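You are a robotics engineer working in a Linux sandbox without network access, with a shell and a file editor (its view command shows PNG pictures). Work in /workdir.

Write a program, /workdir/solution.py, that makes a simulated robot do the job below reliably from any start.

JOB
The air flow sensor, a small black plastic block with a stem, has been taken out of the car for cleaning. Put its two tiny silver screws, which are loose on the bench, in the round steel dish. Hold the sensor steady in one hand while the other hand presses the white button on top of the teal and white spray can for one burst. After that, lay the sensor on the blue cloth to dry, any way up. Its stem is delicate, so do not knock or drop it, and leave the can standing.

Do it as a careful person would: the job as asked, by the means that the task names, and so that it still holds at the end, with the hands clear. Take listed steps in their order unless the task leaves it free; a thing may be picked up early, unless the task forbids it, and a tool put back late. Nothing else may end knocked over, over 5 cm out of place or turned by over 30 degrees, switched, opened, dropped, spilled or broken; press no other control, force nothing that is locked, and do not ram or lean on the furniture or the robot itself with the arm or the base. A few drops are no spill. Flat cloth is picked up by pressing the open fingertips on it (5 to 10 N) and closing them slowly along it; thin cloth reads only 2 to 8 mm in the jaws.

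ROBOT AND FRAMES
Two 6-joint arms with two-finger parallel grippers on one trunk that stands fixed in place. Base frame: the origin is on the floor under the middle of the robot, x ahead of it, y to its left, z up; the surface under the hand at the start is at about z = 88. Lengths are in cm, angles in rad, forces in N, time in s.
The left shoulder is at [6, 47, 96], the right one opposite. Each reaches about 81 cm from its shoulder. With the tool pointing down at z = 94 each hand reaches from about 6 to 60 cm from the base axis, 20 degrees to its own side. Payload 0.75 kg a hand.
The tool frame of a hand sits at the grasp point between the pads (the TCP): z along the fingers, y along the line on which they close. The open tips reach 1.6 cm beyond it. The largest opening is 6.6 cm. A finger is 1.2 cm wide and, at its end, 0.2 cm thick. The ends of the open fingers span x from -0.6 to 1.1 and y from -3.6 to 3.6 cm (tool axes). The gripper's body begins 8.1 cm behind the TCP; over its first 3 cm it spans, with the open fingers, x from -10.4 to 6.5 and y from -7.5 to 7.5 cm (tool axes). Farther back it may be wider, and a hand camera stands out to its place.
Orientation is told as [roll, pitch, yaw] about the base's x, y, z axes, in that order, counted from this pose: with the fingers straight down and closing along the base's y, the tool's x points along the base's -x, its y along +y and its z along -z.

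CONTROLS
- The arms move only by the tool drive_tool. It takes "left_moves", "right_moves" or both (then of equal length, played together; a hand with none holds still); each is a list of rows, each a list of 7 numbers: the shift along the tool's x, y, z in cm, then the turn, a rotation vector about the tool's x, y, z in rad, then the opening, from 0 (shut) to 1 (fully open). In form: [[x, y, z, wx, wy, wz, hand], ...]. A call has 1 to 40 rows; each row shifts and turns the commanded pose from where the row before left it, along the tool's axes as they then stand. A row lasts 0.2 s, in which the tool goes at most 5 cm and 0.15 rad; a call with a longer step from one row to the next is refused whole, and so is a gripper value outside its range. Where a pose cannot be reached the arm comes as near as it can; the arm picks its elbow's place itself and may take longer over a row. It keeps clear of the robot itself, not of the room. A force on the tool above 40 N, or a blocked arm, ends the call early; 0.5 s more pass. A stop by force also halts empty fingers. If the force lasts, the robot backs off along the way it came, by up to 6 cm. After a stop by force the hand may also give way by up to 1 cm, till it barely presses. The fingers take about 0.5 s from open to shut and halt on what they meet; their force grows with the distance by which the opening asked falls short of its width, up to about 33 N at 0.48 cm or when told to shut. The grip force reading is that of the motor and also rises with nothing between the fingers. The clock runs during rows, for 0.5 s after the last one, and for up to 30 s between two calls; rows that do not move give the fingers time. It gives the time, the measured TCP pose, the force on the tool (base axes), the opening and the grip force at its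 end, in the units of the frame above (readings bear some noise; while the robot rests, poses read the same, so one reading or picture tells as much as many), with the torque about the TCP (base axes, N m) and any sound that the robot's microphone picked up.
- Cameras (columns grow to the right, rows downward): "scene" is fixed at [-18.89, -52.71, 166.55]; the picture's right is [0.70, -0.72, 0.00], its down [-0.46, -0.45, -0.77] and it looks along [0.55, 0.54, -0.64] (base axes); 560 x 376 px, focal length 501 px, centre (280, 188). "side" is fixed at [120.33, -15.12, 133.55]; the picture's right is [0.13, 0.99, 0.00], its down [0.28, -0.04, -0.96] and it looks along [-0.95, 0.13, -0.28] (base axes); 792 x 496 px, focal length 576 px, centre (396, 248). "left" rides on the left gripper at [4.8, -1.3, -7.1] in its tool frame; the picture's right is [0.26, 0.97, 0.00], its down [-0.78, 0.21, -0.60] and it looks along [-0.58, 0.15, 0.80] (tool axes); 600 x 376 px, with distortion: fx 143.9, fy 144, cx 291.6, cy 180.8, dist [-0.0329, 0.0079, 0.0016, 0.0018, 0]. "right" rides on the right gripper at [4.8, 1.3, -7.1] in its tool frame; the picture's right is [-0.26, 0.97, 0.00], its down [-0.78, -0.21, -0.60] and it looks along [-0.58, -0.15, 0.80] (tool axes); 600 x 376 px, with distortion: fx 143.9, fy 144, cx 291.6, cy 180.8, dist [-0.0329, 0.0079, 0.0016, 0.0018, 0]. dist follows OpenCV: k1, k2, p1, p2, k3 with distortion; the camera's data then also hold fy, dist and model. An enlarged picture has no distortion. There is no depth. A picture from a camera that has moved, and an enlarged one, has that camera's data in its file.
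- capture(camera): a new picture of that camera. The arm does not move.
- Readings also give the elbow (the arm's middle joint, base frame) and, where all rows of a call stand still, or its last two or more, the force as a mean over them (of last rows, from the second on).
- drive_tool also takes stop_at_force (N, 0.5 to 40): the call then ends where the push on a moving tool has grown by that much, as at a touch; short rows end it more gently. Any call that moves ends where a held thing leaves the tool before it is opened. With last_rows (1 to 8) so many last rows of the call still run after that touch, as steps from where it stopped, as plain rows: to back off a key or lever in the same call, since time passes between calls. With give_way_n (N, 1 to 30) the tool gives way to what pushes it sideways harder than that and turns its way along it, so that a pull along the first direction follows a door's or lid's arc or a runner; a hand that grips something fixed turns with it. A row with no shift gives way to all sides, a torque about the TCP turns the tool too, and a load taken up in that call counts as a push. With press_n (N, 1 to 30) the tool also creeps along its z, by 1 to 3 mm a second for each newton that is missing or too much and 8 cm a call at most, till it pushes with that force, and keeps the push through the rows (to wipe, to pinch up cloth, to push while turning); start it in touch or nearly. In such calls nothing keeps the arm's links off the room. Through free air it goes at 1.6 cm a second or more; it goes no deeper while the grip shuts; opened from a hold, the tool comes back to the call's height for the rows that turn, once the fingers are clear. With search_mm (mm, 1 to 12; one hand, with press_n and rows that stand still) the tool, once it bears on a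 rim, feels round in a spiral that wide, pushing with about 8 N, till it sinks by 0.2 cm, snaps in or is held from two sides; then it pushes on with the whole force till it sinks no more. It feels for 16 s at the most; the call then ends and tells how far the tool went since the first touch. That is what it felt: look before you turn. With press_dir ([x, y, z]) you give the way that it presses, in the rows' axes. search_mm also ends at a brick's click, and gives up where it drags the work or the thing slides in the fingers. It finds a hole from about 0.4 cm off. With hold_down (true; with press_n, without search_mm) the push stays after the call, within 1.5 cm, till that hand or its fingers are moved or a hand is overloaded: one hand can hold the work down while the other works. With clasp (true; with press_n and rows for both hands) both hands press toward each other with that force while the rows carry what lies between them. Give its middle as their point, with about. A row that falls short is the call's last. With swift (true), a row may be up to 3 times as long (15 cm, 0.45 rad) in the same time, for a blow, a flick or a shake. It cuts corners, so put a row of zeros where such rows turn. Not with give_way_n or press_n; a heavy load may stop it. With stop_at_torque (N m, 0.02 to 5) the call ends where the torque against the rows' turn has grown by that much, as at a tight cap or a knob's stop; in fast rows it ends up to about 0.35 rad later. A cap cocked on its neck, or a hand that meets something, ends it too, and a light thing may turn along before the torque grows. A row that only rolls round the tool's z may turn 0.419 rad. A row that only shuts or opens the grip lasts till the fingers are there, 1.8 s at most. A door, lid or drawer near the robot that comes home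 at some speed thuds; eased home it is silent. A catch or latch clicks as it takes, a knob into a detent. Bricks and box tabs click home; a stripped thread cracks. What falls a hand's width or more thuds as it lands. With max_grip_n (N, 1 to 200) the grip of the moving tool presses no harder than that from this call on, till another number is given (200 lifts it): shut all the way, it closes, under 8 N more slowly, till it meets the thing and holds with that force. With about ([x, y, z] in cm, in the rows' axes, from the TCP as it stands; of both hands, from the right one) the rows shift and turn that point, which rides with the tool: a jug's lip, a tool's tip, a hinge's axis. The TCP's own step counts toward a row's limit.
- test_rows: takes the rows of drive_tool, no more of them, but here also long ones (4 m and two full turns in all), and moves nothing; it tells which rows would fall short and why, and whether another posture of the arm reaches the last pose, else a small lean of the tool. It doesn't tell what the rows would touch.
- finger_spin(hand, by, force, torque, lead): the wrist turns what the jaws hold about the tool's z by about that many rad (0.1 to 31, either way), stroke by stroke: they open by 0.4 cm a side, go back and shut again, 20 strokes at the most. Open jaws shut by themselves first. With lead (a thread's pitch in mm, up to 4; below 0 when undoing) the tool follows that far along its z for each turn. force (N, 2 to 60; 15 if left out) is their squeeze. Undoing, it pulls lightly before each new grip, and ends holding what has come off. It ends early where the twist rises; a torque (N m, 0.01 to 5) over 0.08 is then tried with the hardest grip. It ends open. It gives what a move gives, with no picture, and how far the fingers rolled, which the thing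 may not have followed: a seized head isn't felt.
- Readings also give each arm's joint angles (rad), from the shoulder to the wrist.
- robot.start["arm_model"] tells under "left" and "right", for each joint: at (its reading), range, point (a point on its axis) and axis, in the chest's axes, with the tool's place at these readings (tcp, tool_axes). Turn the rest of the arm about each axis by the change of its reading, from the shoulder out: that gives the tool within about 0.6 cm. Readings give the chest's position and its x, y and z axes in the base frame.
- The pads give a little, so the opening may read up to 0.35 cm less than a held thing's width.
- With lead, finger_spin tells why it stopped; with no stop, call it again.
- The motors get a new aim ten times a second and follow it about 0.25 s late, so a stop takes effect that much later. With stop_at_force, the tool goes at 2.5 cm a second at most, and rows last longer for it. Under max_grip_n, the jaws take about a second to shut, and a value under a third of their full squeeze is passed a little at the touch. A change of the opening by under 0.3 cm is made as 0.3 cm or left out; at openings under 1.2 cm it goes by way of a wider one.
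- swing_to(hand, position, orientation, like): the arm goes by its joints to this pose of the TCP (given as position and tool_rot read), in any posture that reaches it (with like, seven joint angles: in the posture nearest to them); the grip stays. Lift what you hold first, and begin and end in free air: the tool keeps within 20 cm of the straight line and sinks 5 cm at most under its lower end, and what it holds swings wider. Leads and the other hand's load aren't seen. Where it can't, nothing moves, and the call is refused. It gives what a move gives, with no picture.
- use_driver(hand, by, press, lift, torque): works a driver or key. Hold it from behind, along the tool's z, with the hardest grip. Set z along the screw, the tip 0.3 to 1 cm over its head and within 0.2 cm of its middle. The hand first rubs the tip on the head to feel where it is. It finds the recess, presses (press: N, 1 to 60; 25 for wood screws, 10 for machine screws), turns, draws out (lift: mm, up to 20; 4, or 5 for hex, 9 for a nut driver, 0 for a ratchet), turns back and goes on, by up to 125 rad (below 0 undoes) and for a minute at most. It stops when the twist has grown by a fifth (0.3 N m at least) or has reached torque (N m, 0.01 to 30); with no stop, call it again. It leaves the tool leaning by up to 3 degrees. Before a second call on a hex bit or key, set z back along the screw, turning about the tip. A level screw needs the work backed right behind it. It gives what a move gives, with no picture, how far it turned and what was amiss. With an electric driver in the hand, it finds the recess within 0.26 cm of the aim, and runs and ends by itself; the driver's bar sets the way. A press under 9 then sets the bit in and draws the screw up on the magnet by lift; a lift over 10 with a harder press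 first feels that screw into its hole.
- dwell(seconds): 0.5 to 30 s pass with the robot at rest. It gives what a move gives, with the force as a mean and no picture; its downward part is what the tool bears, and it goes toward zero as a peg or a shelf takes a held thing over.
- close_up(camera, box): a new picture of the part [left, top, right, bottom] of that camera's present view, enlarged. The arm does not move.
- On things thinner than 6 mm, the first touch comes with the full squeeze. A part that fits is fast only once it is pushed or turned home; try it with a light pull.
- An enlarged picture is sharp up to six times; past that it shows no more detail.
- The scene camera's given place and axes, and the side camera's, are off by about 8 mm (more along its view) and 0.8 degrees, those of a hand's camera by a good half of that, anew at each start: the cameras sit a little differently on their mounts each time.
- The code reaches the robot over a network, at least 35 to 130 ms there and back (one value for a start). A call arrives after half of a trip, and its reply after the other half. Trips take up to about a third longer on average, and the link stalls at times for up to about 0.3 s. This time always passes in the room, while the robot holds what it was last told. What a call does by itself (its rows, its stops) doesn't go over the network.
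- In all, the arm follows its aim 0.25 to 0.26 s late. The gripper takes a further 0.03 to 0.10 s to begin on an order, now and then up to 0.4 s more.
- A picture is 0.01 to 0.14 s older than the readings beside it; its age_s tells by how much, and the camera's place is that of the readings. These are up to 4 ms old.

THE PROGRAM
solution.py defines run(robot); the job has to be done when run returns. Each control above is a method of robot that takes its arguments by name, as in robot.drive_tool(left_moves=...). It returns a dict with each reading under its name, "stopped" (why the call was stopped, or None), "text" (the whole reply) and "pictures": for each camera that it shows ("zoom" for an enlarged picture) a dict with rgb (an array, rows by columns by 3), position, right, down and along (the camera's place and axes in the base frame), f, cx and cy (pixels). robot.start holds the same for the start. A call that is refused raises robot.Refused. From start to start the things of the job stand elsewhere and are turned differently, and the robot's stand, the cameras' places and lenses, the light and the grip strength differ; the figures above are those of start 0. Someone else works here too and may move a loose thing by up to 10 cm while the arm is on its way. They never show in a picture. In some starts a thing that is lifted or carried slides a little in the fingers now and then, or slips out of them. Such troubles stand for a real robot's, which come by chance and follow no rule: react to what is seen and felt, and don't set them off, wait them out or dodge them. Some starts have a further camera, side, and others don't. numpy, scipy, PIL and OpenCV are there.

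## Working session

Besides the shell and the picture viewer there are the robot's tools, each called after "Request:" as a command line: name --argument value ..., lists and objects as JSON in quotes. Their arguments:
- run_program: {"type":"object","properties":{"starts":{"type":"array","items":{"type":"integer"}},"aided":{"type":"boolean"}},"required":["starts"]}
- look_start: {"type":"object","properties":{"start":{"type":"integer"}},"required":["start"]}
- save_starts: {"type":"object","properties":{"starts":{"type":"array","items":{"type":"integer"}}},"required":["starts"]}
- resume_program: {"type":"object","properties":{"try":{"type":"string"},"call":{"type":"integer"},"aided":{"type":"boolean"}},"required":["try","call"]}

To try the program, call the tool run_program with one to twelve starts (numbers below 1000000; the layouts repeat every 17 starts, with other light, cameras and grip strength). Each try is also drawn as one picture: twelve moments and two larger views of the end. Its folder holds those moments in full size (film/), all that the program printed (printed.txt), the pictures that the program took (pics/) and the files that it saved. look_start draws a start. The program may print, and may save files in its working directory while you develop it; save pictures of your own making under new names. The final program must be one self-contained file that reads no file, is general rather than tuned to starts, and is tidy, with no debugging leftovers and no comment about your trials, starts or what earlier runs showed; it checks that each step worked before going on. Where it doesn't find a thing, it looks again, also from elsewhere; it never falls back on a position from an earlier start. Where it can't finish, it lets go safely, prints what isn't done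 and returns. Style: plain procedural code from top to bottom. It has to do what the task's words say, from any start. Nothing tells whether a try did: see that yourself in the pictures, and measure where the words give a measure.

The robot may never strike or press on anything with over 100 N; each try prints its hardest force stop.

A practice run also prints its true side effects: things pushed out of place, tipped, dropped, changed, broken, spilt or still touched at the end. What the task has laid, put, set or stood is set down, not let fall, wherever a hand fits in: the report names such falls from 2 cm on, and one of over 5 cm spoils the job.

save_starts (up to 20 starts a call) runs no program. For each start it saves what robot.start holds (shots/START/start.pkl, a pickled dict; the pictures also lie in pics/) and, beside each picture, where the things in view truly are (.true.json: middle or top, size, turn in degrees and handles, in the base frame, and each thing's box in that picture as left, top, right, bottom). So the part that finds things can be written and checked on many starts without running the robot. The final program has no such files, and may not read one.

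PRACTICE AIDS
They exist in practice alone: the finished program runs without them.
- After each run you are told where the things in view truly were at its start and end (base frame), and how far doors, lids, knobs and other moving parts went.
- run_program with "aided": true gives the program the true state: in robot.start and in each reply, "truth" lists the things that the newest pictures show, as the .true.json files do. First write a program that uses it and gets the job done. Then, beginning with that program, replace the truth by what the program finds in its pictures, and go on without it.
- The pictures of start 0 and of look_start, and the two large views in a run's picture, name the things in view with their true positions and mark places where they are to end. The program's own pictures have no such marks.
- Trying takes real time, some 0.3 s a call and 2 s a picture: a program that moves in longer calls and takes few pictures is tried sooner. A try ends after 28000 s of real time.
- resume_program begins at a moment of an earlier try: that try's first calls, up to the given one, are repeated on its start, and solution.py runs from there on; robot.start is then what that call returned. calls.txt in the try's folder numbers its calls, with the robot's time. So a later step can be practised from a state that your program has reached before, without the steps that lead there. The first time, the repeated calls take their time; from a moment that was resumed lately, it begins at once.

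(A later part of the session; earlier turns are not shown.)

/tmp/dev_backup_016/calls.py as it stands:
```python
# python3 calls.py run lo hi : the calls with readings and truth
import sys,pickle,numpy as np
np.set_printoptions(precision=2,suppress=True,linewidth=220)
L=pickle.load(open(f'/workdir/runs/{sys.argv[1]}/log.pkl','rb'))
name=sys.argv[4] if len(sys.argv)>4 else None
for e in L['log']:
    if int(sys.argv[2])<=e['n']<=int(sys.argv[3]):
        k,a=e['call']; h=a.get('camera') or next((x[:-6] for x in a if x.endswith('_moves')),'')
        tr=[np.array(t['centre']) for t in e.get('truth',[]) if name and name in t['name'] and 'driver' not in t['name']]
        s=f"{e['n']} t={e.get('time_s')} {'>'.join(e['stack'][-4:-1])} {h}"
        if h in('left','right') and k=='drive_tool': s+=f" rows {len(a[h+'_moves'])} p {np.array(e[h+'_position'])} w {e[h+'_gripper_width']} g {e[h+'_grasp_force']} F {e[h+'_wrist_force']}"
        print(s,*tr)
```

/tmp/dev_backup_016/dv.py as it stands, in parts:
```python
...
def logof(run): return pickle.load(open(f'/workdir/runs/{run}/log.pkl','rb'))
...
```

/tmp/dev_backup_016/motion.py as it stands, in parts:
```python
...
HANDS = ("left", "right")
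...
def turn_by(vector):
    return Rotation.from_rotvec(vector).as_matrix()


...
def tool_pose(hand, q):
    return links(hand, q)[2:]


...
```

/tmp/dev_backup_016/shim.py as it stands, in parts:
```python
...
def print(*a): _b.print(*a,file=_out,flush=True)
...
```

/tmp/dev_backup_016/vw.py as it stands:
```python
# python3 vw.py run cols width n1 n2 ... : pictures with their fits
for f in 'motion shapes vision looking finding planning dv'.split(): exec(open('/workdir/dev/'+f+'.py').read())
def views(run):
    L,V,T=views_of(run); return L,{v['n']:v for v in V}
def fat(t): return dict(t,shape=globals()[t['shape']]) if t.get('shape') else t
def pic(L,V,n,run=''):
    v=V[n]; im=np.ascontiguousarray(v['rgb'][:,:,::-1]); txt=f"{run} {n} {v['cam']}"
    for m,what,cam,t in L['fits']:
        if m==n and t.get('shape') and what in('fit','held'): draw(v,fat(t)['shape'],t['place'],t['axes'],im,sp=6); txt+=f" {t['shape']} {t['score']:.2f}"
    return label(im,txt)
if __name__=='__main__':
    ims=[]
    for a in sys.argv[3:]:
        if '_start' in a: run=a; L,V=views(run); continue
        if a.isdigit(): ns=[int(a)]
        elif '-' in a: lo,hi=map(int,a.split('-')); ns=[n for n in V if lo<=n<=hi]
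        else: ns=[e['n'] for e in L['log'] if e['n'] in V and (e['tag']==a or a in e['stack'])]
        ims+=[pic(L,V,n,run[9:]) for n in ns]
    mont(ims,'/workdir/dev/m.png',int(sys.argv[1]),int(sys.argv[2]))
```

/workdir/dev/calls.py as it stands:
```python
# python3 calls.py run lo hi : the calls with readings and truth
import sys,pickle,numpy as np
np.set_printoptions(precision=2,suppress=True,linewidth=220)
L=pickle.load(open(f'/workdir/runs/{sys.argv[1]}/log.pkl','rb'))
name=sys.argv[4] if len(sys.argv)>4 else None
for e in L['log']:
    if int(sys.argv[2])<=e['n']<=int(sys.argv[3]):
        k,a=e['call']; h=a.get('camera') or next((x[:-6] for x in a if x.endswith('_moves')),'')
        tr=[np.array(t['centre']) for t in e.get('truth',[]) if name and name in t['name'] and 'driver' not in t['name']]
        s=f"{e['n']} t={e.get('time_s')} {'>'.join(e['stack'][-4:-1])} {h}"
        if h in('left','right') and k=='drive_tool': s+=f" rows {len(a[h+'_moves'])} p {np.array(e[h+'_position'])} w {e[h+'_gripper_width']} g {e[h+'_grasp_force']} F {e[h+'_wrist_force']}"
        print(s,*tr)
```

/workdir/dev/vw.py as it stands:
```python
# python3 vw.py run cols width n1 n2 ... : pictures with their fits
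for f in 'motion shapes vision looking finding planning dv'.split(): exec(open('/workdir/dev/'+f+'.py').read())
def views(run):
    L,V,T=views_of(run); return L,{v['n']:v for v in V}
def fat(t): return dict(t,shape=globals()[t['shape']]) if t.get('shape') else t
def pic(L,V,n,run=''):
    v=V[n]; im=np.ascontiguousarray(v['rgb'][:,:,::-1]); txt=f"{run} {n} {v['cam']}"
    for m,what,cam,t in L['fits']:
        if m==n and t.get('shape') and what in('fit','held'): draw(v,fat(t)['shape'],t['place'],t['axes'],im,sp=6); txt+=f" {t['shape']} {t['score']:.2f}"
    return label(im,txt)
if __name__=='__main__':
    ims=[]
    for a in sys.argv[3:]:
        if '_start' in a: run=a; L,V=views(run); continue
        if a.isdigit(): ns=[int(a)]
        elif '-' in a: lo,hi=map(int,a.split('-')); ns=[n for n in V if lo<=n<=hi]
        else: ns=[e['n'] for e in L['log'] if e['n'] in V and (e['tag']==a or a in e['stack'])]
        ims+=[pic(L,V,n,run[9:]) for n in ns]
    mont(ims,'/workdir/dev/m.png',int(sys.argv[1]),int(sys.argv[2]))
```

Request:
run_program --starts '[10,13,14,15,16,22]' --aided true

```text
start 10: the program ran to its end; ended at 358 s after 209 calls; force stops 0; side effects: none; picture: runs/018_start10/film.png
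truly, at the start (base frame, cm): cross-head screw middle [38.2, 38.4, 88.9], turned 92.0 degrees; steel parts dish middle [56.7, 41.3, 90.1], turned -119.0 degrees; cross-head screw middle [43.3, 27.9, 88.9], turned -44.0 degrees; air flow sensor middle [28.9, -8.5, 91.0], turned -42.0 degrees; spray button middle [37.0, 17.0, 107.3], slid to -0.0 (shut 0.0, open 0.3); shop cloth middle [53.0, 14.0, 88.1], its own corners [[42.1, 22.8, 88.1], [44.3, 3.1, 88.1], [64.0, 5.1, 88.3], [61.9, 25.0, 88.1]], 100% lying open; sensor cleaner can middle [37.0, 17.0, 97.1], turned -90.0 degrees; cross-head screwdriver middle [48.6, -26.8, 89.3], turned -82.0 degrees; torch middle [56.4, -28.0, 90.2], turned -78.0 degrees
truly, at the end (base frame, cm): cross-head screw middle [58.2, 41.9, 89.7], turned 177.0 degrees; steel parts dish middle [56.7, 41.3, 90.1], turned -119.0 degrees; cross-head screw middle [55.6, 41.4, 89.7], turned 44.0 degrees; air flow sensor middle [50.1, 11.9, 91.1], turned 43.0 degrees; spray button middle [37.0, 17.0, 107.3], slid to -0.0 (shut 0.0, open 0.3); shop cloth middle [52.8, 13.9, 88.1], its own corners [[42.1, 23.1, 88.1], [43.7, 3.3, 88.1], [63.4, 4.7, 88.3], [62.0, 24.6, 88.1]], 100% lying open; sensor cleaner can middle [37.0, 17.0, 97.1], turned -90.0 degrees; cross-head screwdriver middle [48.6, -26.8, 89.3], turned -82.0 degrees; torch middle [56.4, -28.0, 90.2], turned -78.0 degrees
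truly, parts that move: spray button slides from 0 (shut) to 3 (open) mm: -0 at the start, -0 to 1.8 on the way, -0 at the end; data key slides from 0 (shut) to 2 (open) mm: -0 at the start, -0 to -0 on the way, -0 at the end; erase key slides from 0 (shut) to 2 (open) mm: -0 at the start, -0 to -0 on the way, -0 at the end; read key slides from 0 (shut) to 2 (open) mm: -0 at the start, -0 to -0 on the way, -0 at the end

start 13: the program ran to its end; ended at 297 s after 172 calls; force stops 0; side effects: none; picture: runs/018_start13/film.png
truly, at the start (base frame, cm): cross-head screw middle [46.1, 8.5, 88.9], turned 82.0 degrees; steel parts dish middle [62.0, 5.4, 90.1], turned 57.0 degrees; cross-head screw middle [49.7, 13.2, 88.9], turned 76.0 degrees; air flow sensor middle [48.1, -40.6, 91.0], turned 108.0 degrees; spray button middle [42.0, -18.0, 107.3], slid to -0.0 (shut 0.0, open 0.3); shop cloth middle [58.0, -21.0, 88.1], its own corners [[47.1, -12.2, 88.1], [49.3, -31.9, 88.1], [69.0, -29.9, 88.3], [66.9, -10.0, 88.1]], 100% lying open; sensor cleaner can middle [42.0, -18.0, 97.1], turned -90.0 degrees
truly, at the end (base frame, cm): cross-head screw middle [62.4, 5.1, 89.7], turned -104.0 degrees; steel parts dish middle [62.0, 5.4, 90.1], turned 57.0 degrees; air flow sensor middle [59.2, -18.8, 89.6], turned -163.0 degrees; spray button middle [42.0, -18.0, 107.3], slid to -0.0 (shut 0.0, open 0.3); shop cloth middle [57.9, -20.9, 88.1], its own corners [[47.0, -12.1, 88.1], [49.2, -31.9, 88.1], [68.9, -29.8, 88.3], [66.8, -10.0, 88.1]], 100% lying open; sensor cleaner can middle [42.0, -18.0, 97.1], turned -90.0 degrees
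truly, parts that move: spray button slides from 0 (shut) to 3 (open) mm: -0 at the start, -0 to 1.8 on the way, -0 at the end; data key slides from 0 (shut) to 2 (open) mm: -0 at the start, -0 to -0 on the way, -0 at the end; erase key slides from 0 (shut) to 2 (open) mm: -0 at the start, -0 to -0 on the way, -0 at the end; read key slides from 0 (shut) to 2 (open) mm: -0 at the start, -0 to -0 on the way, -0 at the end

start 14: the program ran to its end; ended at 303 s after 188 calls; force stops 0; side effects: none; picture: runs/018_start14/film.png
truly, at the start (base frame, cm): cross-head screw middle [33.3, -6.5, 88.9], turned -81.0 degrees; steel parts dish middle [60.3, 6.5, 90.1], turned -142.0 degrees; cross-head screw middle [46.8, -2.1, 88.9], turned 172.0 degrees; air flow sensor middle [34.3, -36.5, 91.0], turned 4.0 degrees; spray button middle [37.0, -13.0, 107.3], slid to -0.0 (shut 0.0, open 0.3); shop cloth middle [53.0, -16.0, 88.1], its own corners [[42.1, -7.2, 88.1], [44.3, -26.9, 88.1], [64.0, -24.9, 88.3], [61.9, -5.0, 88.1]], 100% lying open; sensor cleaner can middle [37.0, -13.0, 97.1], turned -90.0 degrees; data key middle [58.1, 30.0, 90.7], slid to -0.0 (shut 0.0, open 0.2); cross-head screwdriver middle [58.5, -56.8, 89.3], turned -82.0 degrees; read key middle [61.1, 31.7, 90.7], slid to -0.0 (shut 0.0, open 0.2); erase key middle [61.1, 28.3, 90.7], slid to -0.0 (shut 0.0, open 0.2); fault code reader middle [62.3, 30.0, 89.1], turned -90.0 degrees
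truly, at the end (base frame, cm): cross-head screw middle [61.4, 4.4, 89.7], turned -28.0 degrees; steel parts dish middle [60.3, 6.5, 90.1], turned -142.0 degrees; cross-head screw middle [60.6, 6.9, 89.7], turned -150.0 degrees; air flow sensor middle [54.1, -15.6, 89.6], turned -166.0 degrees; spray button middle [37.0, -13.0, 107.3], slid to -0.0 (shut 0.0, open 0.3); shop cloth middle [53.0, -16.0, 88.1], its own corners [[42.1, -7.1, 88.1], [44.3, -26.9, 88.1], [64.0, -24.8, 88.3], [61.9, -5.0, 88.1]], 100% lying open; sensor cleaner can middle [37.0, -13.0, 97.1], turned -90.0 degrees; cross-head screwdriver middle [58.5, -56.8, 89.3], turned -82.0 degrees; data key middle [58.1, 30.0, 90.7], slid to -0.0 (shut 0.0, open 0.2); read key middle [61.1, 31.7, 90.7], slid to -0.0 (shut 0.0, open 0.2); erase key middle [61.1, 28.3, 90.7], slid to -0.0 (shut 0.0, open 0.2)
truly, parts that move: spray button slides from 0 (shut) to 3 (open) mm: -0 at the start, -0 to 1.9 on the way, -0 at the end; data key slides from 0 (shut) to 2 (open) mm: -0 at the start, -0 to -0 on the way, -0 at the end; read key slides from 0 (shut) to 2 (open) mm: -0 at the start, -0 to -0 on the way, -0 at the end; erase key slides from 0 (shut) to 2 (open) mm: -0 at the start, -0 to -0 on the way, -0 at the end

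start 15: the program ran to its end; ended at 350 s after 199 calls; force stops 0; side effects: none; picture: runs/018_start15/film.png
truly, at the start (base frame, cm): cross-head screw middle [40.3, 19.5, 88.9], turned 166.0 degrees; steel parts dish middle [54.8, 19.3, 90.1], turned -167.0 degrees; cross-head screw middle [40.4, 3.6, 88.9], turned -55.0 degrees; air flow sensor middle [49.2, -43.2, 91.0], turned -44.0 degrees; spray button middle [37.0, -8.0, 107.3], slid to -0.0 (shut 0.0, open 0.3); shop cloth middle [53.0, -11.0, 88.1], its own corners [[42.1, -2.2, 88.1], [44.3, -21.9, 88.1], [64.0, -19.9, 88.3], [61.9, 0.0, 88.1]], 100% lying open; data key middle [58.1, 35.0, 90.7], slid to -0.0 (shut 0.0, open 0.2); cross-head screwdriver middle [59.5, -51.8, 89.3], turned -82.0 degrees; read key middle [61.1, 36.7, 90.7], slid to -0.0 (shut 0.0, open 0.2); erase key middle [61.1, 33.3, 90.7], slid to -0.0 (shut 0.0, open 0.2); fault code reader middle [62.3, 35.0, 89.1], turned -90.0 degrees; sensor cleaner can middle [37.0, -8.0, 97.1], turned -90.0 degrees
truly, at the end (base frame, cm): cross-head screw middle [56.1, 20.2, 89.7], turned -30.0 degrees; steel parts dish middle [54.8, 19.3, 90.1], turned -167.0 degrees; cross-head screw middle [57.8, 16.3, 89.7], turned 46.0 degrees; air flow sensor middle [54.2, -10.4, 89.6], turned -178.0 degrees; spray button middle [37.0, -8.0, 107.3], slid to -0.0 (shut 0.0, open 0.3); shop cloth middle [53.0, -11.0, 88.1], its own corners [[42.1, -2.2, 88.1], [44.3, -21.9, 88.1], [64.0, -19.9, 88.3], [61.9, 0.0, 88.1]], 100% lying open; data key middle [58.1, 35.0, 90.7], slid to -0.0 (shut 0.0, open 0.2); cross-head screwdriver middle [59.5, -51.8, 89.3], turned -82.0 degrees; read key middle [61.1, 36.7, 90.7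], slid to -0.0 (shut 0.0, open 0.2); erase key middle [61.1, 33.3, 90.7], slid to -0.0 (shut 0.0, open 0.2); fault code reader middle [62.3, 35.0, 89.1], turned -90.0 degrees; sensor cleaner can middle [37.0, -8.0, 97.1], turned -90.0 degrees
truly, parts that move: spray button slides from 0 (shut) to 3 (open) mm: -0 at the start, -0 to 2 on the way, -0 at the end; data key slides from 0 (shut) to 2 (open) mm: -0 at the start, -0 to -0 on the way, -0 at the end; read key slides from 0 (shut) to 2 (open) mm: -0 at the start, -0 to -0 on the way, -0 at the end; erase key slides from 0 (shut) to 2 (open) mm: -0 at the start, -0 to -0 on the way, -0 at the end

start 16: the program ran to its end; ended at 319 s after 195 calls; force stops 0; side effects: none; picture: runs/018_start16/film.png
truly, at the start (base frame, cm): steel parts dish middle [53.0, 16.8, 90.1], turned -158.0 degrees; cross-head screw middle [40.0, 1.5, 88.9], turned -58.0 degrees; air flow sensor middle [36.5, -27.7, 91.0], turned -176.0 degrees; spray button middle [37.0, -8.0, 107.3], slid to -0.0 (shut 0.0, open 0.3); shop cloth middle [53.0, -11.0, 88.1], its own corners [[42.1, -2.2, 88.1], [44.3, -21.9, 88.1], [64.0, -19.9, 88.3], [61.9, 0.0, 88.1]], 100% lying open; cross-head screwdriver middle [47.4, -51.8, 89.3], turned -82.0 degrees; torch middle [55.2, -53.0, 90.2], turned -78.0 degrees; data key middle [58.1, 35.0, 90.7], slid to -0.0 (shut 0.0, open 0.2); read key middle [61.1, 36.7, 90.7], slid to -0.0 (shut 0.0, open 0.2); erase key middle [61.1, 33.3, 90.7], slid to -0.0 (shut 0.0, open 0.2); fault code reader middle [62.3, 35.0, 89.1], turned -90.0 degrees; sensor cleaner can middle [37.0, -8.0, 97.1], turned -90.0 degrees
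truly, at the end (base frame, cm): steel parts dish middle [53.0, 16.8, 90.1], turned -158.0 degrees; cross-head screw middle [55.8, 15.2, 89.7], turned -79.0 degrees; air flow sensor middle [51.6, -12.7, 89.6], turned -163.0 degrees; spray button middle [37.0, -8.0, 107.3], slid to -0.0 (shut 0.0, open 0.3); shop cloth middle [53.0, -11.0, 88.1], its own corners [[42.1, -2.1, 88.1], [44.3, -21.9, 88.1], [64.0, -19.8, 88.3], [61.9, 0.0, 88.1]], 100% lying open; cross-head screwdriver middle [47.4, -51.8, 89.3], turned -82.0 degrees; torch middle [55.2, -53.0, 90.2], turned -78.0 degrees; data key middle [58.1, 35.0, 90.7], slid to -0.0 (shut 0.0, open 0.2); read key middle [61.1, 36.7, 90.7], slid to -0.0 (shut 0.0, open 0.2); erase key middle [61.1, 33.3, 90.7], slid to -0.0 (shut 0.0, open 0.2); fault code reader middle [62.3, 35.0, 89.1], turned -90.0 degrees; sensor cleaner can middle [37.0, -8.0, 97.1], turned -90.0 degrees
truly, parts that move: spray button slides from 0 (shut) to 3 (open) mm: -0 at the start, -0 to 2.1 on the way, -0 at the end; data key slides from 0 (shut) to 2 (open) mm: -0 at the start, -0 to -0 on the way, -0 at the end; read key slides from 0 (shut) to 2 (open) mm: -0 at the start, -0 to -0 on the way, -0 at the end; erase key slides from 0 (shut) to 2 (open) mm: -0 at the start, -0 to -0 on the way, -0 at the end

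start 22: the program ran to its end; ended at 348 s after 213 calls; force stops 0; side effects: none; picture: runs/018_start22/film.png
truly, at the start (base frame, cm): cross-head screw middle [31.1, -3.5, 88.9], turned -3.0 degrees; steel parts dish middle [61.3, -0.6, 90.1], turned 19.0 degrees; cross-head screw middle [39.9, -11.4, 88.9], turned 166.0 degrees; air flow sensor middle [43.3, -35.3, 91.0], turned 127.0 degrees; spray button middle [42.0, -18.0, 107.3], slid to -0.0 (shut 0.0, open 0.3); shop cloth middle [58.0, -21.0, 88.1], its own corners [[47.1, -12.2, 88.1], [49.3, -31.9, 88.1], [69.0, -29.9, 88.3], [66.9, -10.0, 88.1]], 100% lying open; sensor cleaner can middle [42.0, -18.0, 97.1], turned -90.0 degrees
truly, at the end (base frame, cm): cross-head screw middle [59.5, -0.7, 89.7], turned 35.0 degrees; steel parts dish middle [61.3, -0.6, 90.1], turned 19.0 degrees; cross-head screw middle [61.3, 0.7, 89.7], turned -176.0 degrees; air flow sensor middle [58.4, -20.2, 89.6], turned -162.0 degrees; spray button middle [42.0, -18.0, 107.3], slid to -0.0 (shut 0.0, open 0.3); shop cloth middle [57.9, -20.9, 88.1], its own corners [[47.1, -12.1, 88.1], [49.2, -31.8, 88.1], [68.9, -29.8, 88.3], [66.8, -10.0, 88.1]], 100% lying open; sensor cleaner can middle [42.0, -18.0, 97.1], turned -90.0 degrees
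truly, parts that move: spray button slides from 0 (shut) to 3 (open) mm: -0 at the start, -0 to 2.2 on the way, -0 at the end; erase key slides from 0 (shut) to 2 (open) mm: -0 at the start, -0 to -0 on the way, -0 at the end; data key slides from 0 (shut) to 2 (open) mm: -0 at the start, -0 to -0 on the way, -0 at the end; read key slides from 0 (shut) to 2 (open) mm: -0 at the start, -0 to -0 on the way, -0 at the end
```

```bash
cd /workdir/dev && python3 rep.py 018
```

```text
018_start10 m0.74 | m0.81 | g30 | in dish 1 | g67 | in dish 2 | 
   !!110 the sensor is not where it was seen. | 
   !!117 no room to take the sensor. | 
   !!124 no room to take the sensor. | 
   !!131 no room to take the sensor. | 
   !!138 no room to take the sensor. | nozzle [-1.   -0.08  0.  ] | CLICK[176] | off [-10.7  -1.1   0.1] | b30/1.00 | b60/1.00 | touch [-0.09  0.12 -0.52] | b51/1.00 | The job is done. | END calls 209 time 357.7 cpu 125 | press [-0.09 -0.02 -1.  ] 3.0 True
018_start13 m0.76 | m0.85 | g25 | in dish 1 | g62 | in dish 2 | nozzle [-1.   -0.01  0.  ] | CLICK[142] | off [-11.3  -1.2   1.7] | b58/1.00 | b51/1.00 | touch [ 0.03  0.01 -0.14] | b49/1.00 | The job is done. | END calls 172 time 296.9 cpu 91 | press [-0.01  0.27 -1.  ] 6.0 True
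018_start14 m0.81 | m0.81 | g33 | in dish 1 | g75 | in dish 2 | nozzle [-1.  0.  0.] | CLICK[159] | off [-12.9  -1.7   0.7] | b60/1.00 | b52/1.00 | touch [ 0.03 -0.03  0.16] | b49/1.00 | The job is done. | END calls 188 time 303.2 cpu 87 | press [ 0.12 -0.19 -1.02] 1.98 True
018_start15 m0.81 | m0.82 | g37 | g41 | in dish 1 | g90 | g97 | g97 | in dish 2 | nozzle [-1.    0.01  0.  ] | CLICK[172] | off [-13.8   0.5   1.6] | b54/1.00 | b43/1.00 | touch [ 0.16 -0.04  1.12] | b50/1.00 | The job is done. | END calls 199 time 350.3 cpu 135 | press [ 0.16 -0.27 -1.06] 1.94 True
018_start16 m0.74 | m0.8 | g32 | in dish 1 | g86 | g90 | in dish 2 | nozzle [-1.   -0.04  0.  ] | CLICK[160] | off [-12.6  -3.1   1.8] | b60/1.00 | b42/1.00 | touch [ 0.18  0.14 -0.82] | b47/1.00 | The job is done. | END calls 195 time 319.2 cpu 114 | press [ 0.03 -0.27 -1.12] 2.88 True
018_start22 m0.78 | m0.79 | g34 | in dish 1 | g102 | in dish 2 | nozzle [-1.   -0.01  0.  ] | CLICK[181] | off [-14.1  -1.    0.4] | b53/1.00 | b48/1.00 | touch [ 0.05  0.09 -0.22] | b49/1.00 | The job is done. | END calls 213 time 347.6 cpu 96 | press [-0.02  0.24 -1.22] 3.78 True
```

```bash
cd /workdir/dev && awk -F'[][]' '$2>=95 && $2<=156 || /Setback/' ../runs/018_start10/dbg.txt | head -60; python3 calls.py 018_start10 100 116 "air flow"; python3 vw.py 4 420 018_start10 103-152
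```

```text
[97] fit left DISH 0.65 at [56.63 41.6  87.82] up [-0.05  0.01  1.  ] err [-0.07  0.3 ]
[99] fit left SCREW 0.61 at [58.71 41.53 89.35] up [-0.99 -0.    0.12] err [0.22 0.42]
[100] fit left SCREW 0.59 at [55.07 41.85 89.33] up [-0.99  0.    0.13] err [0.25 0.15]
[103] fit scene SENSOR 0.76 at [27.95 -7.94 87.92] up [-0.03 -0.01  1.  ] err [-0.71  0.72]
[104] fit scene SENSOR 0.31 at [55.85 59.37 88.76] up [0.29 0.94 0.16] err [29.89 67.44]
[105] fit scene SENSOR 0.20 at [56.19 49.66 88.77] up [-0.   -0.94  0.35] err [30.03 57.07]
[105] found sensor scene SENSOR 0.76 at [27.95 -7.94 87.92] up [-0.03 -0.01  1.  ] err [-0.71  0.72]
[107] fit left SENSOR 0.83 at [29.4  -8.85 87.81] up [ 0.01 -0.01  1.  ] err [ 0.64 -0.1 ]
[110] fit left SENSOR 0.01 at [29.61 -8.89 87.81] up [ 0.01 -0.01  1.  ] err [5.17 9.55]
Setback: the sensor is not where it was seen.
[113] fit scene SENSOR 0.70 at [ 24.03 -17.29  94.05] up [-0.03 -0.02 -1.  ] err [-0.63  0.71]
[114] fit scene SENSOR 0.30 at [55.84 59.36 88.78] up [0.29 0.94 0.16] err [34.19 77.14]
[115] fit scene SENSOR 0.20 at [56.56 49.62 88.78] up [ 0.   -0.94  0.35] err [34.64 66.58]
[115] found sensor scene SENSOR 0.70 at [ 24.03 -17.29  94.05] up [-0.03 -0.02 -1.  ] err [-0.63  0.71]
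[117] fit right SENSOR 0.77 at [ 24.5  -17.35  94.55] up [ 0.03 -0.   -1.  ] err [0.03 0.61]
Setback: no room to take the sensor.
[120] fit scene SENSOR 0.70 at [ 24.03 -17.29  94.06] up [-0.03 -0.02 -1.  ] err [-0.62  0.71]
[121] fit scene SENSOR 0.29 at [58.19 60.2  94.08] up [ 0.01  0.03 -1.  ] err [33.92 78.52]
[122] fit scene SENSOR 0.22 at [54.86 43.42 88.86] up [-0.94 -0.24  0.23] err [27.27 61.54]
[122] found sensor scene SENSOR 0.70 at [ 24.03 -17.29  94.06] up [-0.03 -0.02 -1.  ] err [-0.62  0.71]
[124] fit right SENSOR 0.78 at [ 24.51 -17.38  94.54] up [ 0.03  0.   -1.  ] err [0.05 0.58]
Setback: no room to take the sensor.
[127] fit scene SENSOR 0.70 at [ 24.03 -17.29  94.06] up [-0.03 -0.02 -1.  ] err [-0.62  0.71]
[128] fit scene SENSOR 0.18 at [56.97 49.57 88.77] up [-0.   -0.94  0.35] err [34.98 66.39]
[129] fit scene SENSOR 0.31 at [55.85 59.36 88.78] up [0.29 0.94 0.16] err [34.19 77.13]
[129] found sensor scene SENSOR 0.70 at [ 24.03 -17.29  94.06] up [-0.03 -0.02 -1.  ] err [-0.62  0.71]
[131] fit right SENSOR 0.76 at [ 24.53 -17.39  94.55] up [ 0.03  0.   -1.  ] err [0.06 0.58]
Setback: no room to take the sensor.
[134] fit scene SENSOR 0.70 at [ 24.03 -17.28  94.06] up [-0.03 -0.02 -1.  ] err [-0.63  0.71]
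[135] fit scene SENSOR 0.31 at [55.85 59.37 88.77] up [0.29 0.94 0.16] err [34.19 77.14]
[136] fit scene SENSOR 0.20 at [56.72 49.6  88.77] up [-0.   -0.94  0.35] err [34.77 66.52]
[136] found sensor scene SENSOR 0.70 at [ 24.03 -17.28  94.06] up [-0.03 -0.02 -1.  ] err [-0.63  0.71]
[138] fit right SENSOR 0.79 at [ 24.64 -17.19  94.31] up [ 0.02  0.01 -1.  ] err [0.17 0.74]
Setback: no room to take the sensor.
[141] fit scene SENSOR 0.70 at [ 24.03 -17.29  94.05] up [-0.03 -0.02 -1.  ] err [-0.63  0.71]
[142] fit scene SENSOR 0.19 at [56.78 49.6  88.77] up [-0.   -0.94  0.35] err [34.82 66.5 ]
[143] fit scene SENSOR 0.31 at [55.85 59.36 88.77] up [0.29 0.94 0.16] err [34.19 77.13]
[143] found sensor scene SENSOR 0.70 at [ 24.03 -17.29  94.05] up [-0.03 -0.02 -1.  ] err [-0.63  0.71]
[145] fit right SENSOR 0.77 at [ 24.66 -17.25  94.16] up [ 0.02  0.   -1.  ] err [0.17 0.7 ]
[148] fit right SENSOR 0.71 at [ 23.98 -17.31  94.06] up [ 0.    0.02 -1.  ] err [-0.54  0.57]
[150] fit right SENSOR 0.69 at [ 24.02 -17.35  94.12] up [ 0.    0.03 -1.  ] err [-0.51  0.52]
[152] fit right SENSOR 0.75 at [ 23.93 -17.42  94.12] up [ 0.01  0.03 -1.  ] err [-0.57  0.45]
[156] held right SENSOR 0.70 at [ 20.59 -18.14 102.75] up [ 0.04  0.04 -1.  ] err [-0.24  0.51]
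100 t=None screws_in_dish>look_closely>look left [28.9 -8.5 91. ]
101 t=160.8 park>travel>follow left rows 16 p [ 28.19  30.75 124.16] w 6.6 g 0.1 F [-2.2, 0.6, -2.3] [28.9 -8.5 91. ]
102 t=None find_sensor>find>search_view scene [28.9 -8.5 91. ]
103 t=None search_view>look_closely>look scene [28.9 -8.5 91. ]
104 t=None search_view>look_closely>look scene [28.9 -8.5 91. ]
105 t=None search_view>look_closely>look scene [28.9 -8.5 91. ]
106 t=174.2 look_from_above>travel>follow left rows 17 p [ 26.41  -2.55 103.19] w 6.6 g 0.0 F [0.1, -0.3, -0.7] [28.9 -8.5 91. ]
107 t=None track>look_closely>look left [28.9 -8.5 91. ]
108 t=181.4 pick_sensor>travel>follow left rows 26 p [ 25.4   -4.75 100.22] w 6.6 g 0.0 F [-0.4, 1.6, -4.1] [ 24.6 -18.2  91. ]
109 t=182.6 spray>pick_sensor>set_fingers left rows 3 p [ 25.4   -4.75 100.24] w 6.6 g 0.2 F [0.0, 0.3, -4.1] [ 24.6 -18.2  91. ]
110 t=None track>look_closely>look left [ 24.6 -18.2  91. ]
111 t=191.2 park>travel>follow left rows 37 p [ 27.96  30.89 124.36] w 6.6 g 0.2 F [5.6, -4.4, 13.0] [ 24.6 -18.2  91. ]
112 t=None find_sensor>find>search_view scene [ 24.6 -18.2  91. ]
113 t=None search_view>look_closely>look scene [ 24.6 -18.2  91. ]
114 t=None search_view>look_closely>look scene [ 24.6 -18.2  91. ]
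115 t=None search_view>look_closely>look scene [ 24.6 -18.2  91. ]
116 t=202.7 look_from_above>travel>follow right rows 14 p [ 19.66 -24.68 101.66] w 6.6 g 0.1 F [2.1, 0.7, 2.5] [ 24.6 -18.2  91. ]
```

View /workdir/dev/m.png

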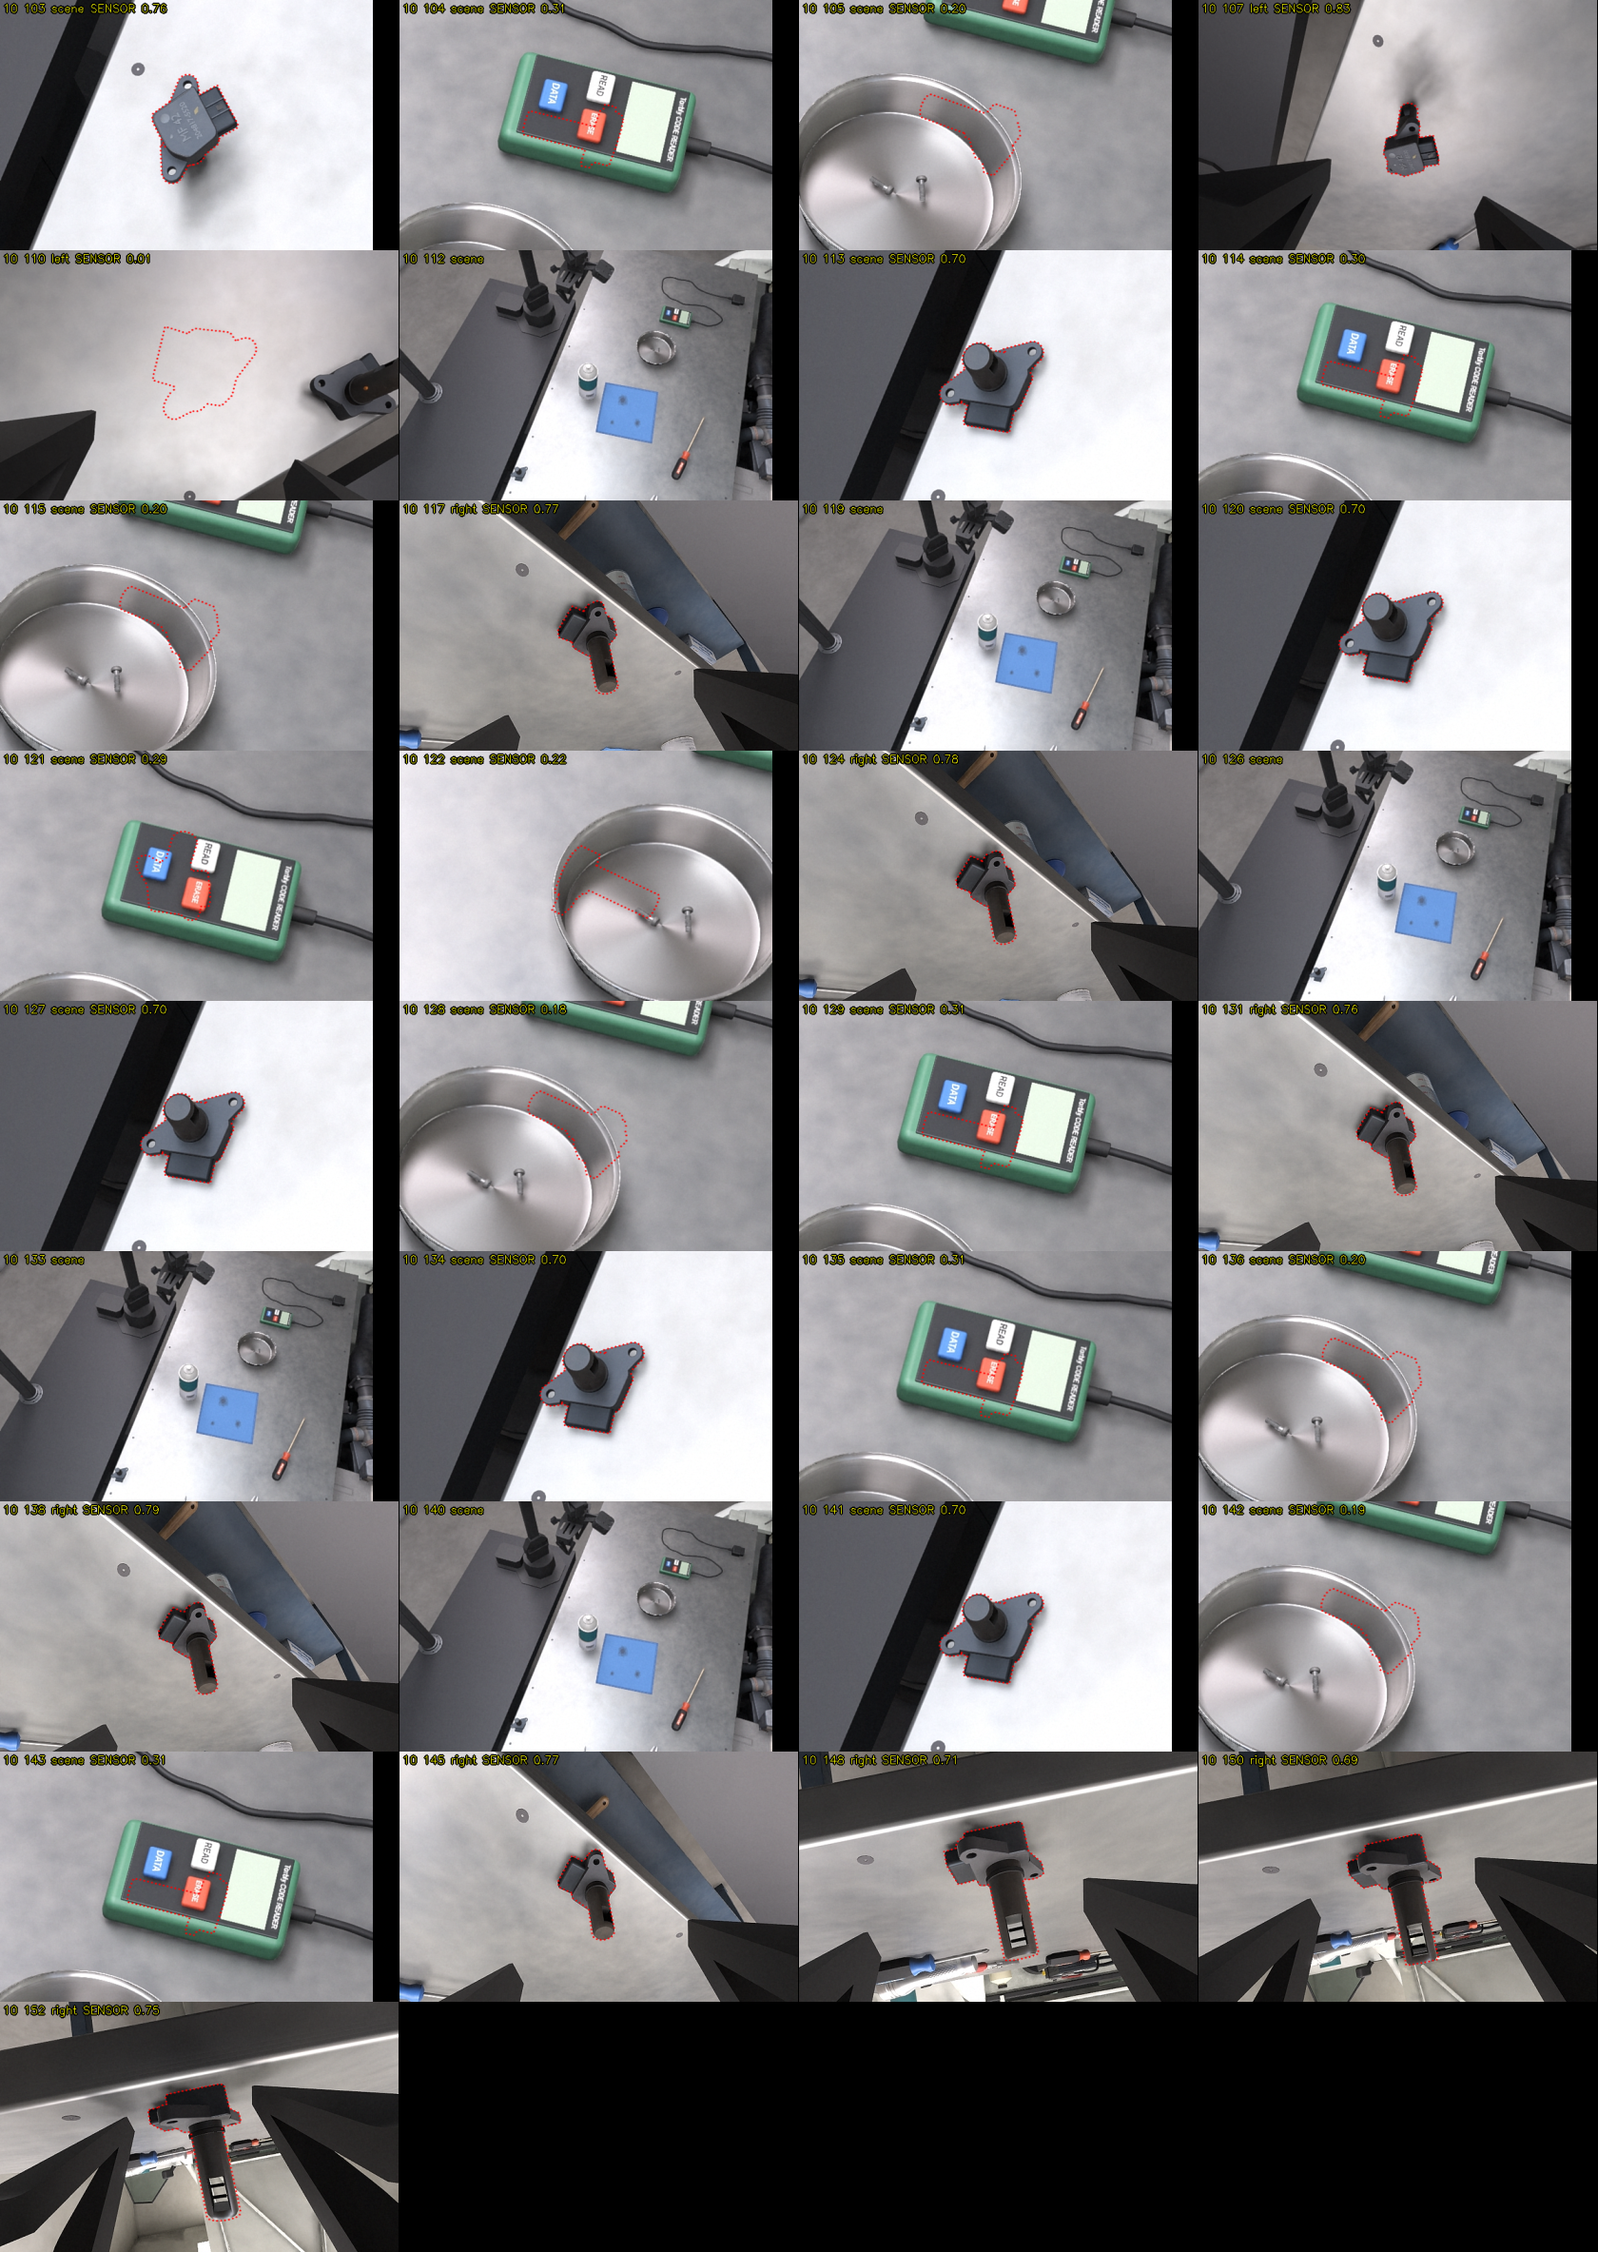

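```bash
cd /workdir/dev && cat > mv.py <<'E'
# python3 mv.py NNN ... : moves of things that were not in a hand
exec(open('/workdir/dev/vw.py').read().split("if __name__")[0])
for b in sys.argv[1:]:
  for d in sorted(glob.glob(f'/workdir/runs/{b}_start*')):
    run=os.path.basename(d); L=logof(run); last={}; prev=None
    for e in L['log']:
        T={}
        for t in e.get('truth',[]): T.setdefault(t['name'],[]).append(np.array(t['centre']))
        for name,cs in T.items():
            if name in last and 'key' not in name and 'button' not in name:
                for c in cs:
                    o,n0=min(last[name],key=lambda x:np.linalg.norm(x[0]-c))
                    held=any(a['held'] for a in e['arms'].values()) 
                    if np.linalg.norm(o-c)>0.5 and not(held and name in('air flow sensor','cross-head screw')) and 'let_go' not in e['stack'] and 'take' not in e['stack'] and not (name=='cross-head screw' and c[2]>89.5):
                        dist=min(np.linalg.norm(np.array(x[h+'_position'])-o) for x in (e,prev) for h in HANDS if h+'_position' in x) if 'left_position' in e else -1
                        print(run,n0,e['n'],'t',e.get('time_s'),name,o,c,round(np.linalg.norm((o-c)[:2]),1),'tcp',round(dist,1),'>'.join(e['stack'][2:]))
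            last[name]=[(c,e['n']) for c in cs]+([x for x in last.get(name,[]) if min(np.linalg.norm(x[0]-c) for c in cs)>0.5][:1] if name=='cross-head screw' and len(cs)<2 else [])
        if 'left_position' in e or prev is None: prev=e
E
python3 mv.py 013 014 015 016 017 018 | cut -c1-200
```

```text
013_start0 29 30 t 37.6 cross-head screwdriver [ 42.9 -56.8  89.3] [ 70.6 -22.3  89.3] 44.2 tcp 31.0 pick_screw>close_in>reach>follow>drive
013_start0 81 82 t 128.2 cross-head screwdriver [ 42.9 -56.8  89.3] [ 70.6 -22.3  89.3] 44.2 tcp 31.0 release_screw>reach>follow>drive
013_start0 104 105 t 174.4 cross-head screwdriver [ 42.9 -56.8  89.3] [ 70.6 -22.3  89.3] 44.2 tcp 27.4 pick_sensor>travel>follow>drive
013_start0 131 137 t 267.3 cross-head screwdriver [ 42.9 -56.8  89.3] [ 70.6 -22.3  89.3] 44.2 tcp 32.4 pick_sensor>find>stations>look_from_above>travel>follow>drive
013_start0 146 147 t 295.9 cross-head screwdriver [ 70.6 -22.3  89.3] [ 42.9 -56.8  89.3] 44.2 tcp 33.7 pick_sensor>look_from_above>travel>follow>drive
013_start0 205 211 t 387.0 cross-head screwdriver [ 70.6 -22.3  89.3] [ 42.9 -56.8  89.3] 44.2 tcp 19.5 travel>follow>drive
013_start8 89 90 t 159.3 cross-head screwdriver [ 60.8 -56.8  89.3] [ 88.5 -22.3  89.3] 44.2 tcp 41.8 pick_screw>close_in>reach>follow>drive
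013_start8 117 118 t 208.1 cross-head screwdriver [ 60.8 -56.8  89.3] [ 88.5 -22.3  89.3] 44.2 tcp 25.5 pick_sensor>look_from_above>travel>follow>driveTraceback (most recent call last):
  File "/workdir/dev/mv.py", line 5, in <module>
    run=os.path.basename(d); L=logof(run); last={}; prev=None
                               ~~~~~^^^^^
  File "<string>", line 11, in logof
FileNotFoundError: [Errno 2] No such file or directory: '/workdir/runs/014_start0/log.pkl'
```

```bash
cd /workdir/dev && sed -i "s/and 'key' not in name/and 'key' not in name and 'driver' not in name/" mv.py && python3 mv.py 013 015 016 017 018 | cut -c1-200
```

```text
015_start4 9 10 t None cross-head screw [35.9 16.5 88.9] [25.1 -1.3 88.9] 20.8 tcp -1 inspect>works>track>look_closely>look>enlarge
015_start4 59 60 t None cross-head screw [60.4  9.4 89.7] [25.1 -1.3 88.9] 36.9 tcp -1 find_screw>screw_guesses>tiles>enlarge
016_start9 121 122 t 202.3 air flow sensor [ 39.9 -45.2  91. ] [ 39.  -49.1  91.4] 4.0 tcp 9.6 pick_sensor>travel>follow>drive
016_start9 122 123 t 203.4 air flow sensor [ 39.  -49.1  91.4] [ 39.6 -49.5  91. ] 0.7 tcp 9.2 pick_sensor>set_fingers>drive
018_start10 107 108 t 181.4 air flow sensor [28.9 -8.5 91. ] [ 24.6 -18.2  91. ] 10.6 tcp 10.6 pick_sensor>travel>follow>drive
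018_start16 28 29 t None cross-head screw [40.   1.5 88.9] [22.6 -4.  88.9] 18.2 tcp -1 find_screw>screw_guesses>tiles>enlarge
018_start16 63 80 t None cross-head screw [54.8 15.7 91.4] [22.6 -4.  88.9] 37.7 tcp -1 find_screw>screw_guesses>tiles>enlarge
```

```bash
cd /workdir/dev && python3 - <<'E'
exec(open('/workdir/dev/vw.py').read().split("if __name__")[0])
for run,h in (('018_start10','left'),('017_start10','left'),('016_start9','right'),('017_start9','right')):
    L,V=views(run); log=L['log']
    i=[i for i,e in enumerate(log) if e['stack'][-4:-1]==['pick_sensor','travel','follow']][0]; e=log[i]; p=[x for x in log[:i] if 'left_position' in x][-1]
    print(run,e['n'],np.array(p[h+'_joint angles']),np.array(e[h+'_joint angles']),'t',p['time_s'],e['time_s'])
    pl,ax=tool_pose(h,e['arms'][h]['aim']); s=[np.array(t['centre']) for t in p['truth'] if t['name']=='air flow sensor'][0]; out=[]
    for r in e['call'][1][h+'_moves']:
        pl=pl+ax@r[:3]; ax=ax@turn_by(r[3:6]); tips=np.array([[0,3.3,1.6],[0,-3.3,1.6]])@ax.T+pl
        out.append('%.1f/%.1f'%(np.linalg.norm(pl-s),tips[:,2].min()))
    print(*out)
E
sed -n 105,112p ../runs/018_start10/calls.txt | cut -c1-200
```

```text
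018_start10 108 [ 1.19  0.33  0.    1.28 -0.01  1.11  0.  ] [ 1.34  0.37  0.    1.38 -0.45  0.94 -2.28] t 174.2 181.4
13.5/101.3 13.3/101.0 13.1/100.6 12.9/100.2 12.8/99.9 12.6/99.6 12.4/99.3 12.3/99.0 12.1/98.8 12.0/98.6 11.9/98.4 11.7/98.2 11.6/98.1 11.5/98.0 11.3/98.0 11.2/97.9 11.1/98.0 11.0/98.0 10.9/98.1 10.8/98.2 10.7/98.3 10.6/98.4 10.6/98.6 10.5/98.8 10.5/98.8 11.6/100.0
017_start10 115 [ 1.19  0.32  0.    1.28 -0.01  1.11  0.01] [ 1.34  0.36  0.    1.39 -0.45  0.94 -2.29] t 196.5 204.0
13.6/101.4 13.5/101.0 13.3/100.6 13.1/100.3 12.9/100.0 12.8/99.6 12.6/99.3 12.4/99.1 12.3/98.8 12.1/98.6 12.0/98.4 11.8/98.3 11.7/98.1 11.6/98.1 11.4/98.0 11.3/98.0 11.2/98.0 11.1/98.0 11.0/98.1 10.9/98.2 10.8/98.3 10.7/98.5 10.6/98.6 10.5/98.8 10.5/98.8 11.7/100.0
016_start9 122 [ 0.05 -0.55  0.    2.14 -0.01  1.08  0.01] [-0.17  0.28  0.    1.48  0.27  1.77  0.61] t 197.8 202.3
15.7/104.3 15.1/103.8 14.5/103.2 14.0/102.7 13.4/102.1 12.8/101.6 12.2/101.1 11.6/100.5 11.1/100.0 10.6/99.5 10.1/99.0 9.7/98.5 9.7/98.5 10.0/98.8
017_start9 122 [ 0.04 -0.52  0.    2.17 -0.    1.04  0.  ] [-0.22  0.41  0.    1.36  0.35  1.91  0.59] t 207.4 214.6
13.8/102.5 13.3/102.0 12.9/101.6 12.4/101.2 11.9/100.8 11.5/100.3 11.1/99.9 10.7/99.5 10.3/99.2 10.0/98.8 9.8/98.4 9.6/98.0 9.5/97.7 9.5/97.7 9.8/98.1
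105 167.5 s close_up
106 174.2 s drive_tool
107 174.3 s close_up
108 181.4 s drive_tool
109 182.6 s drive_tool
110 182.7 s close_up
111 191.2 s drive_tool
112 191.3 s close_up
```

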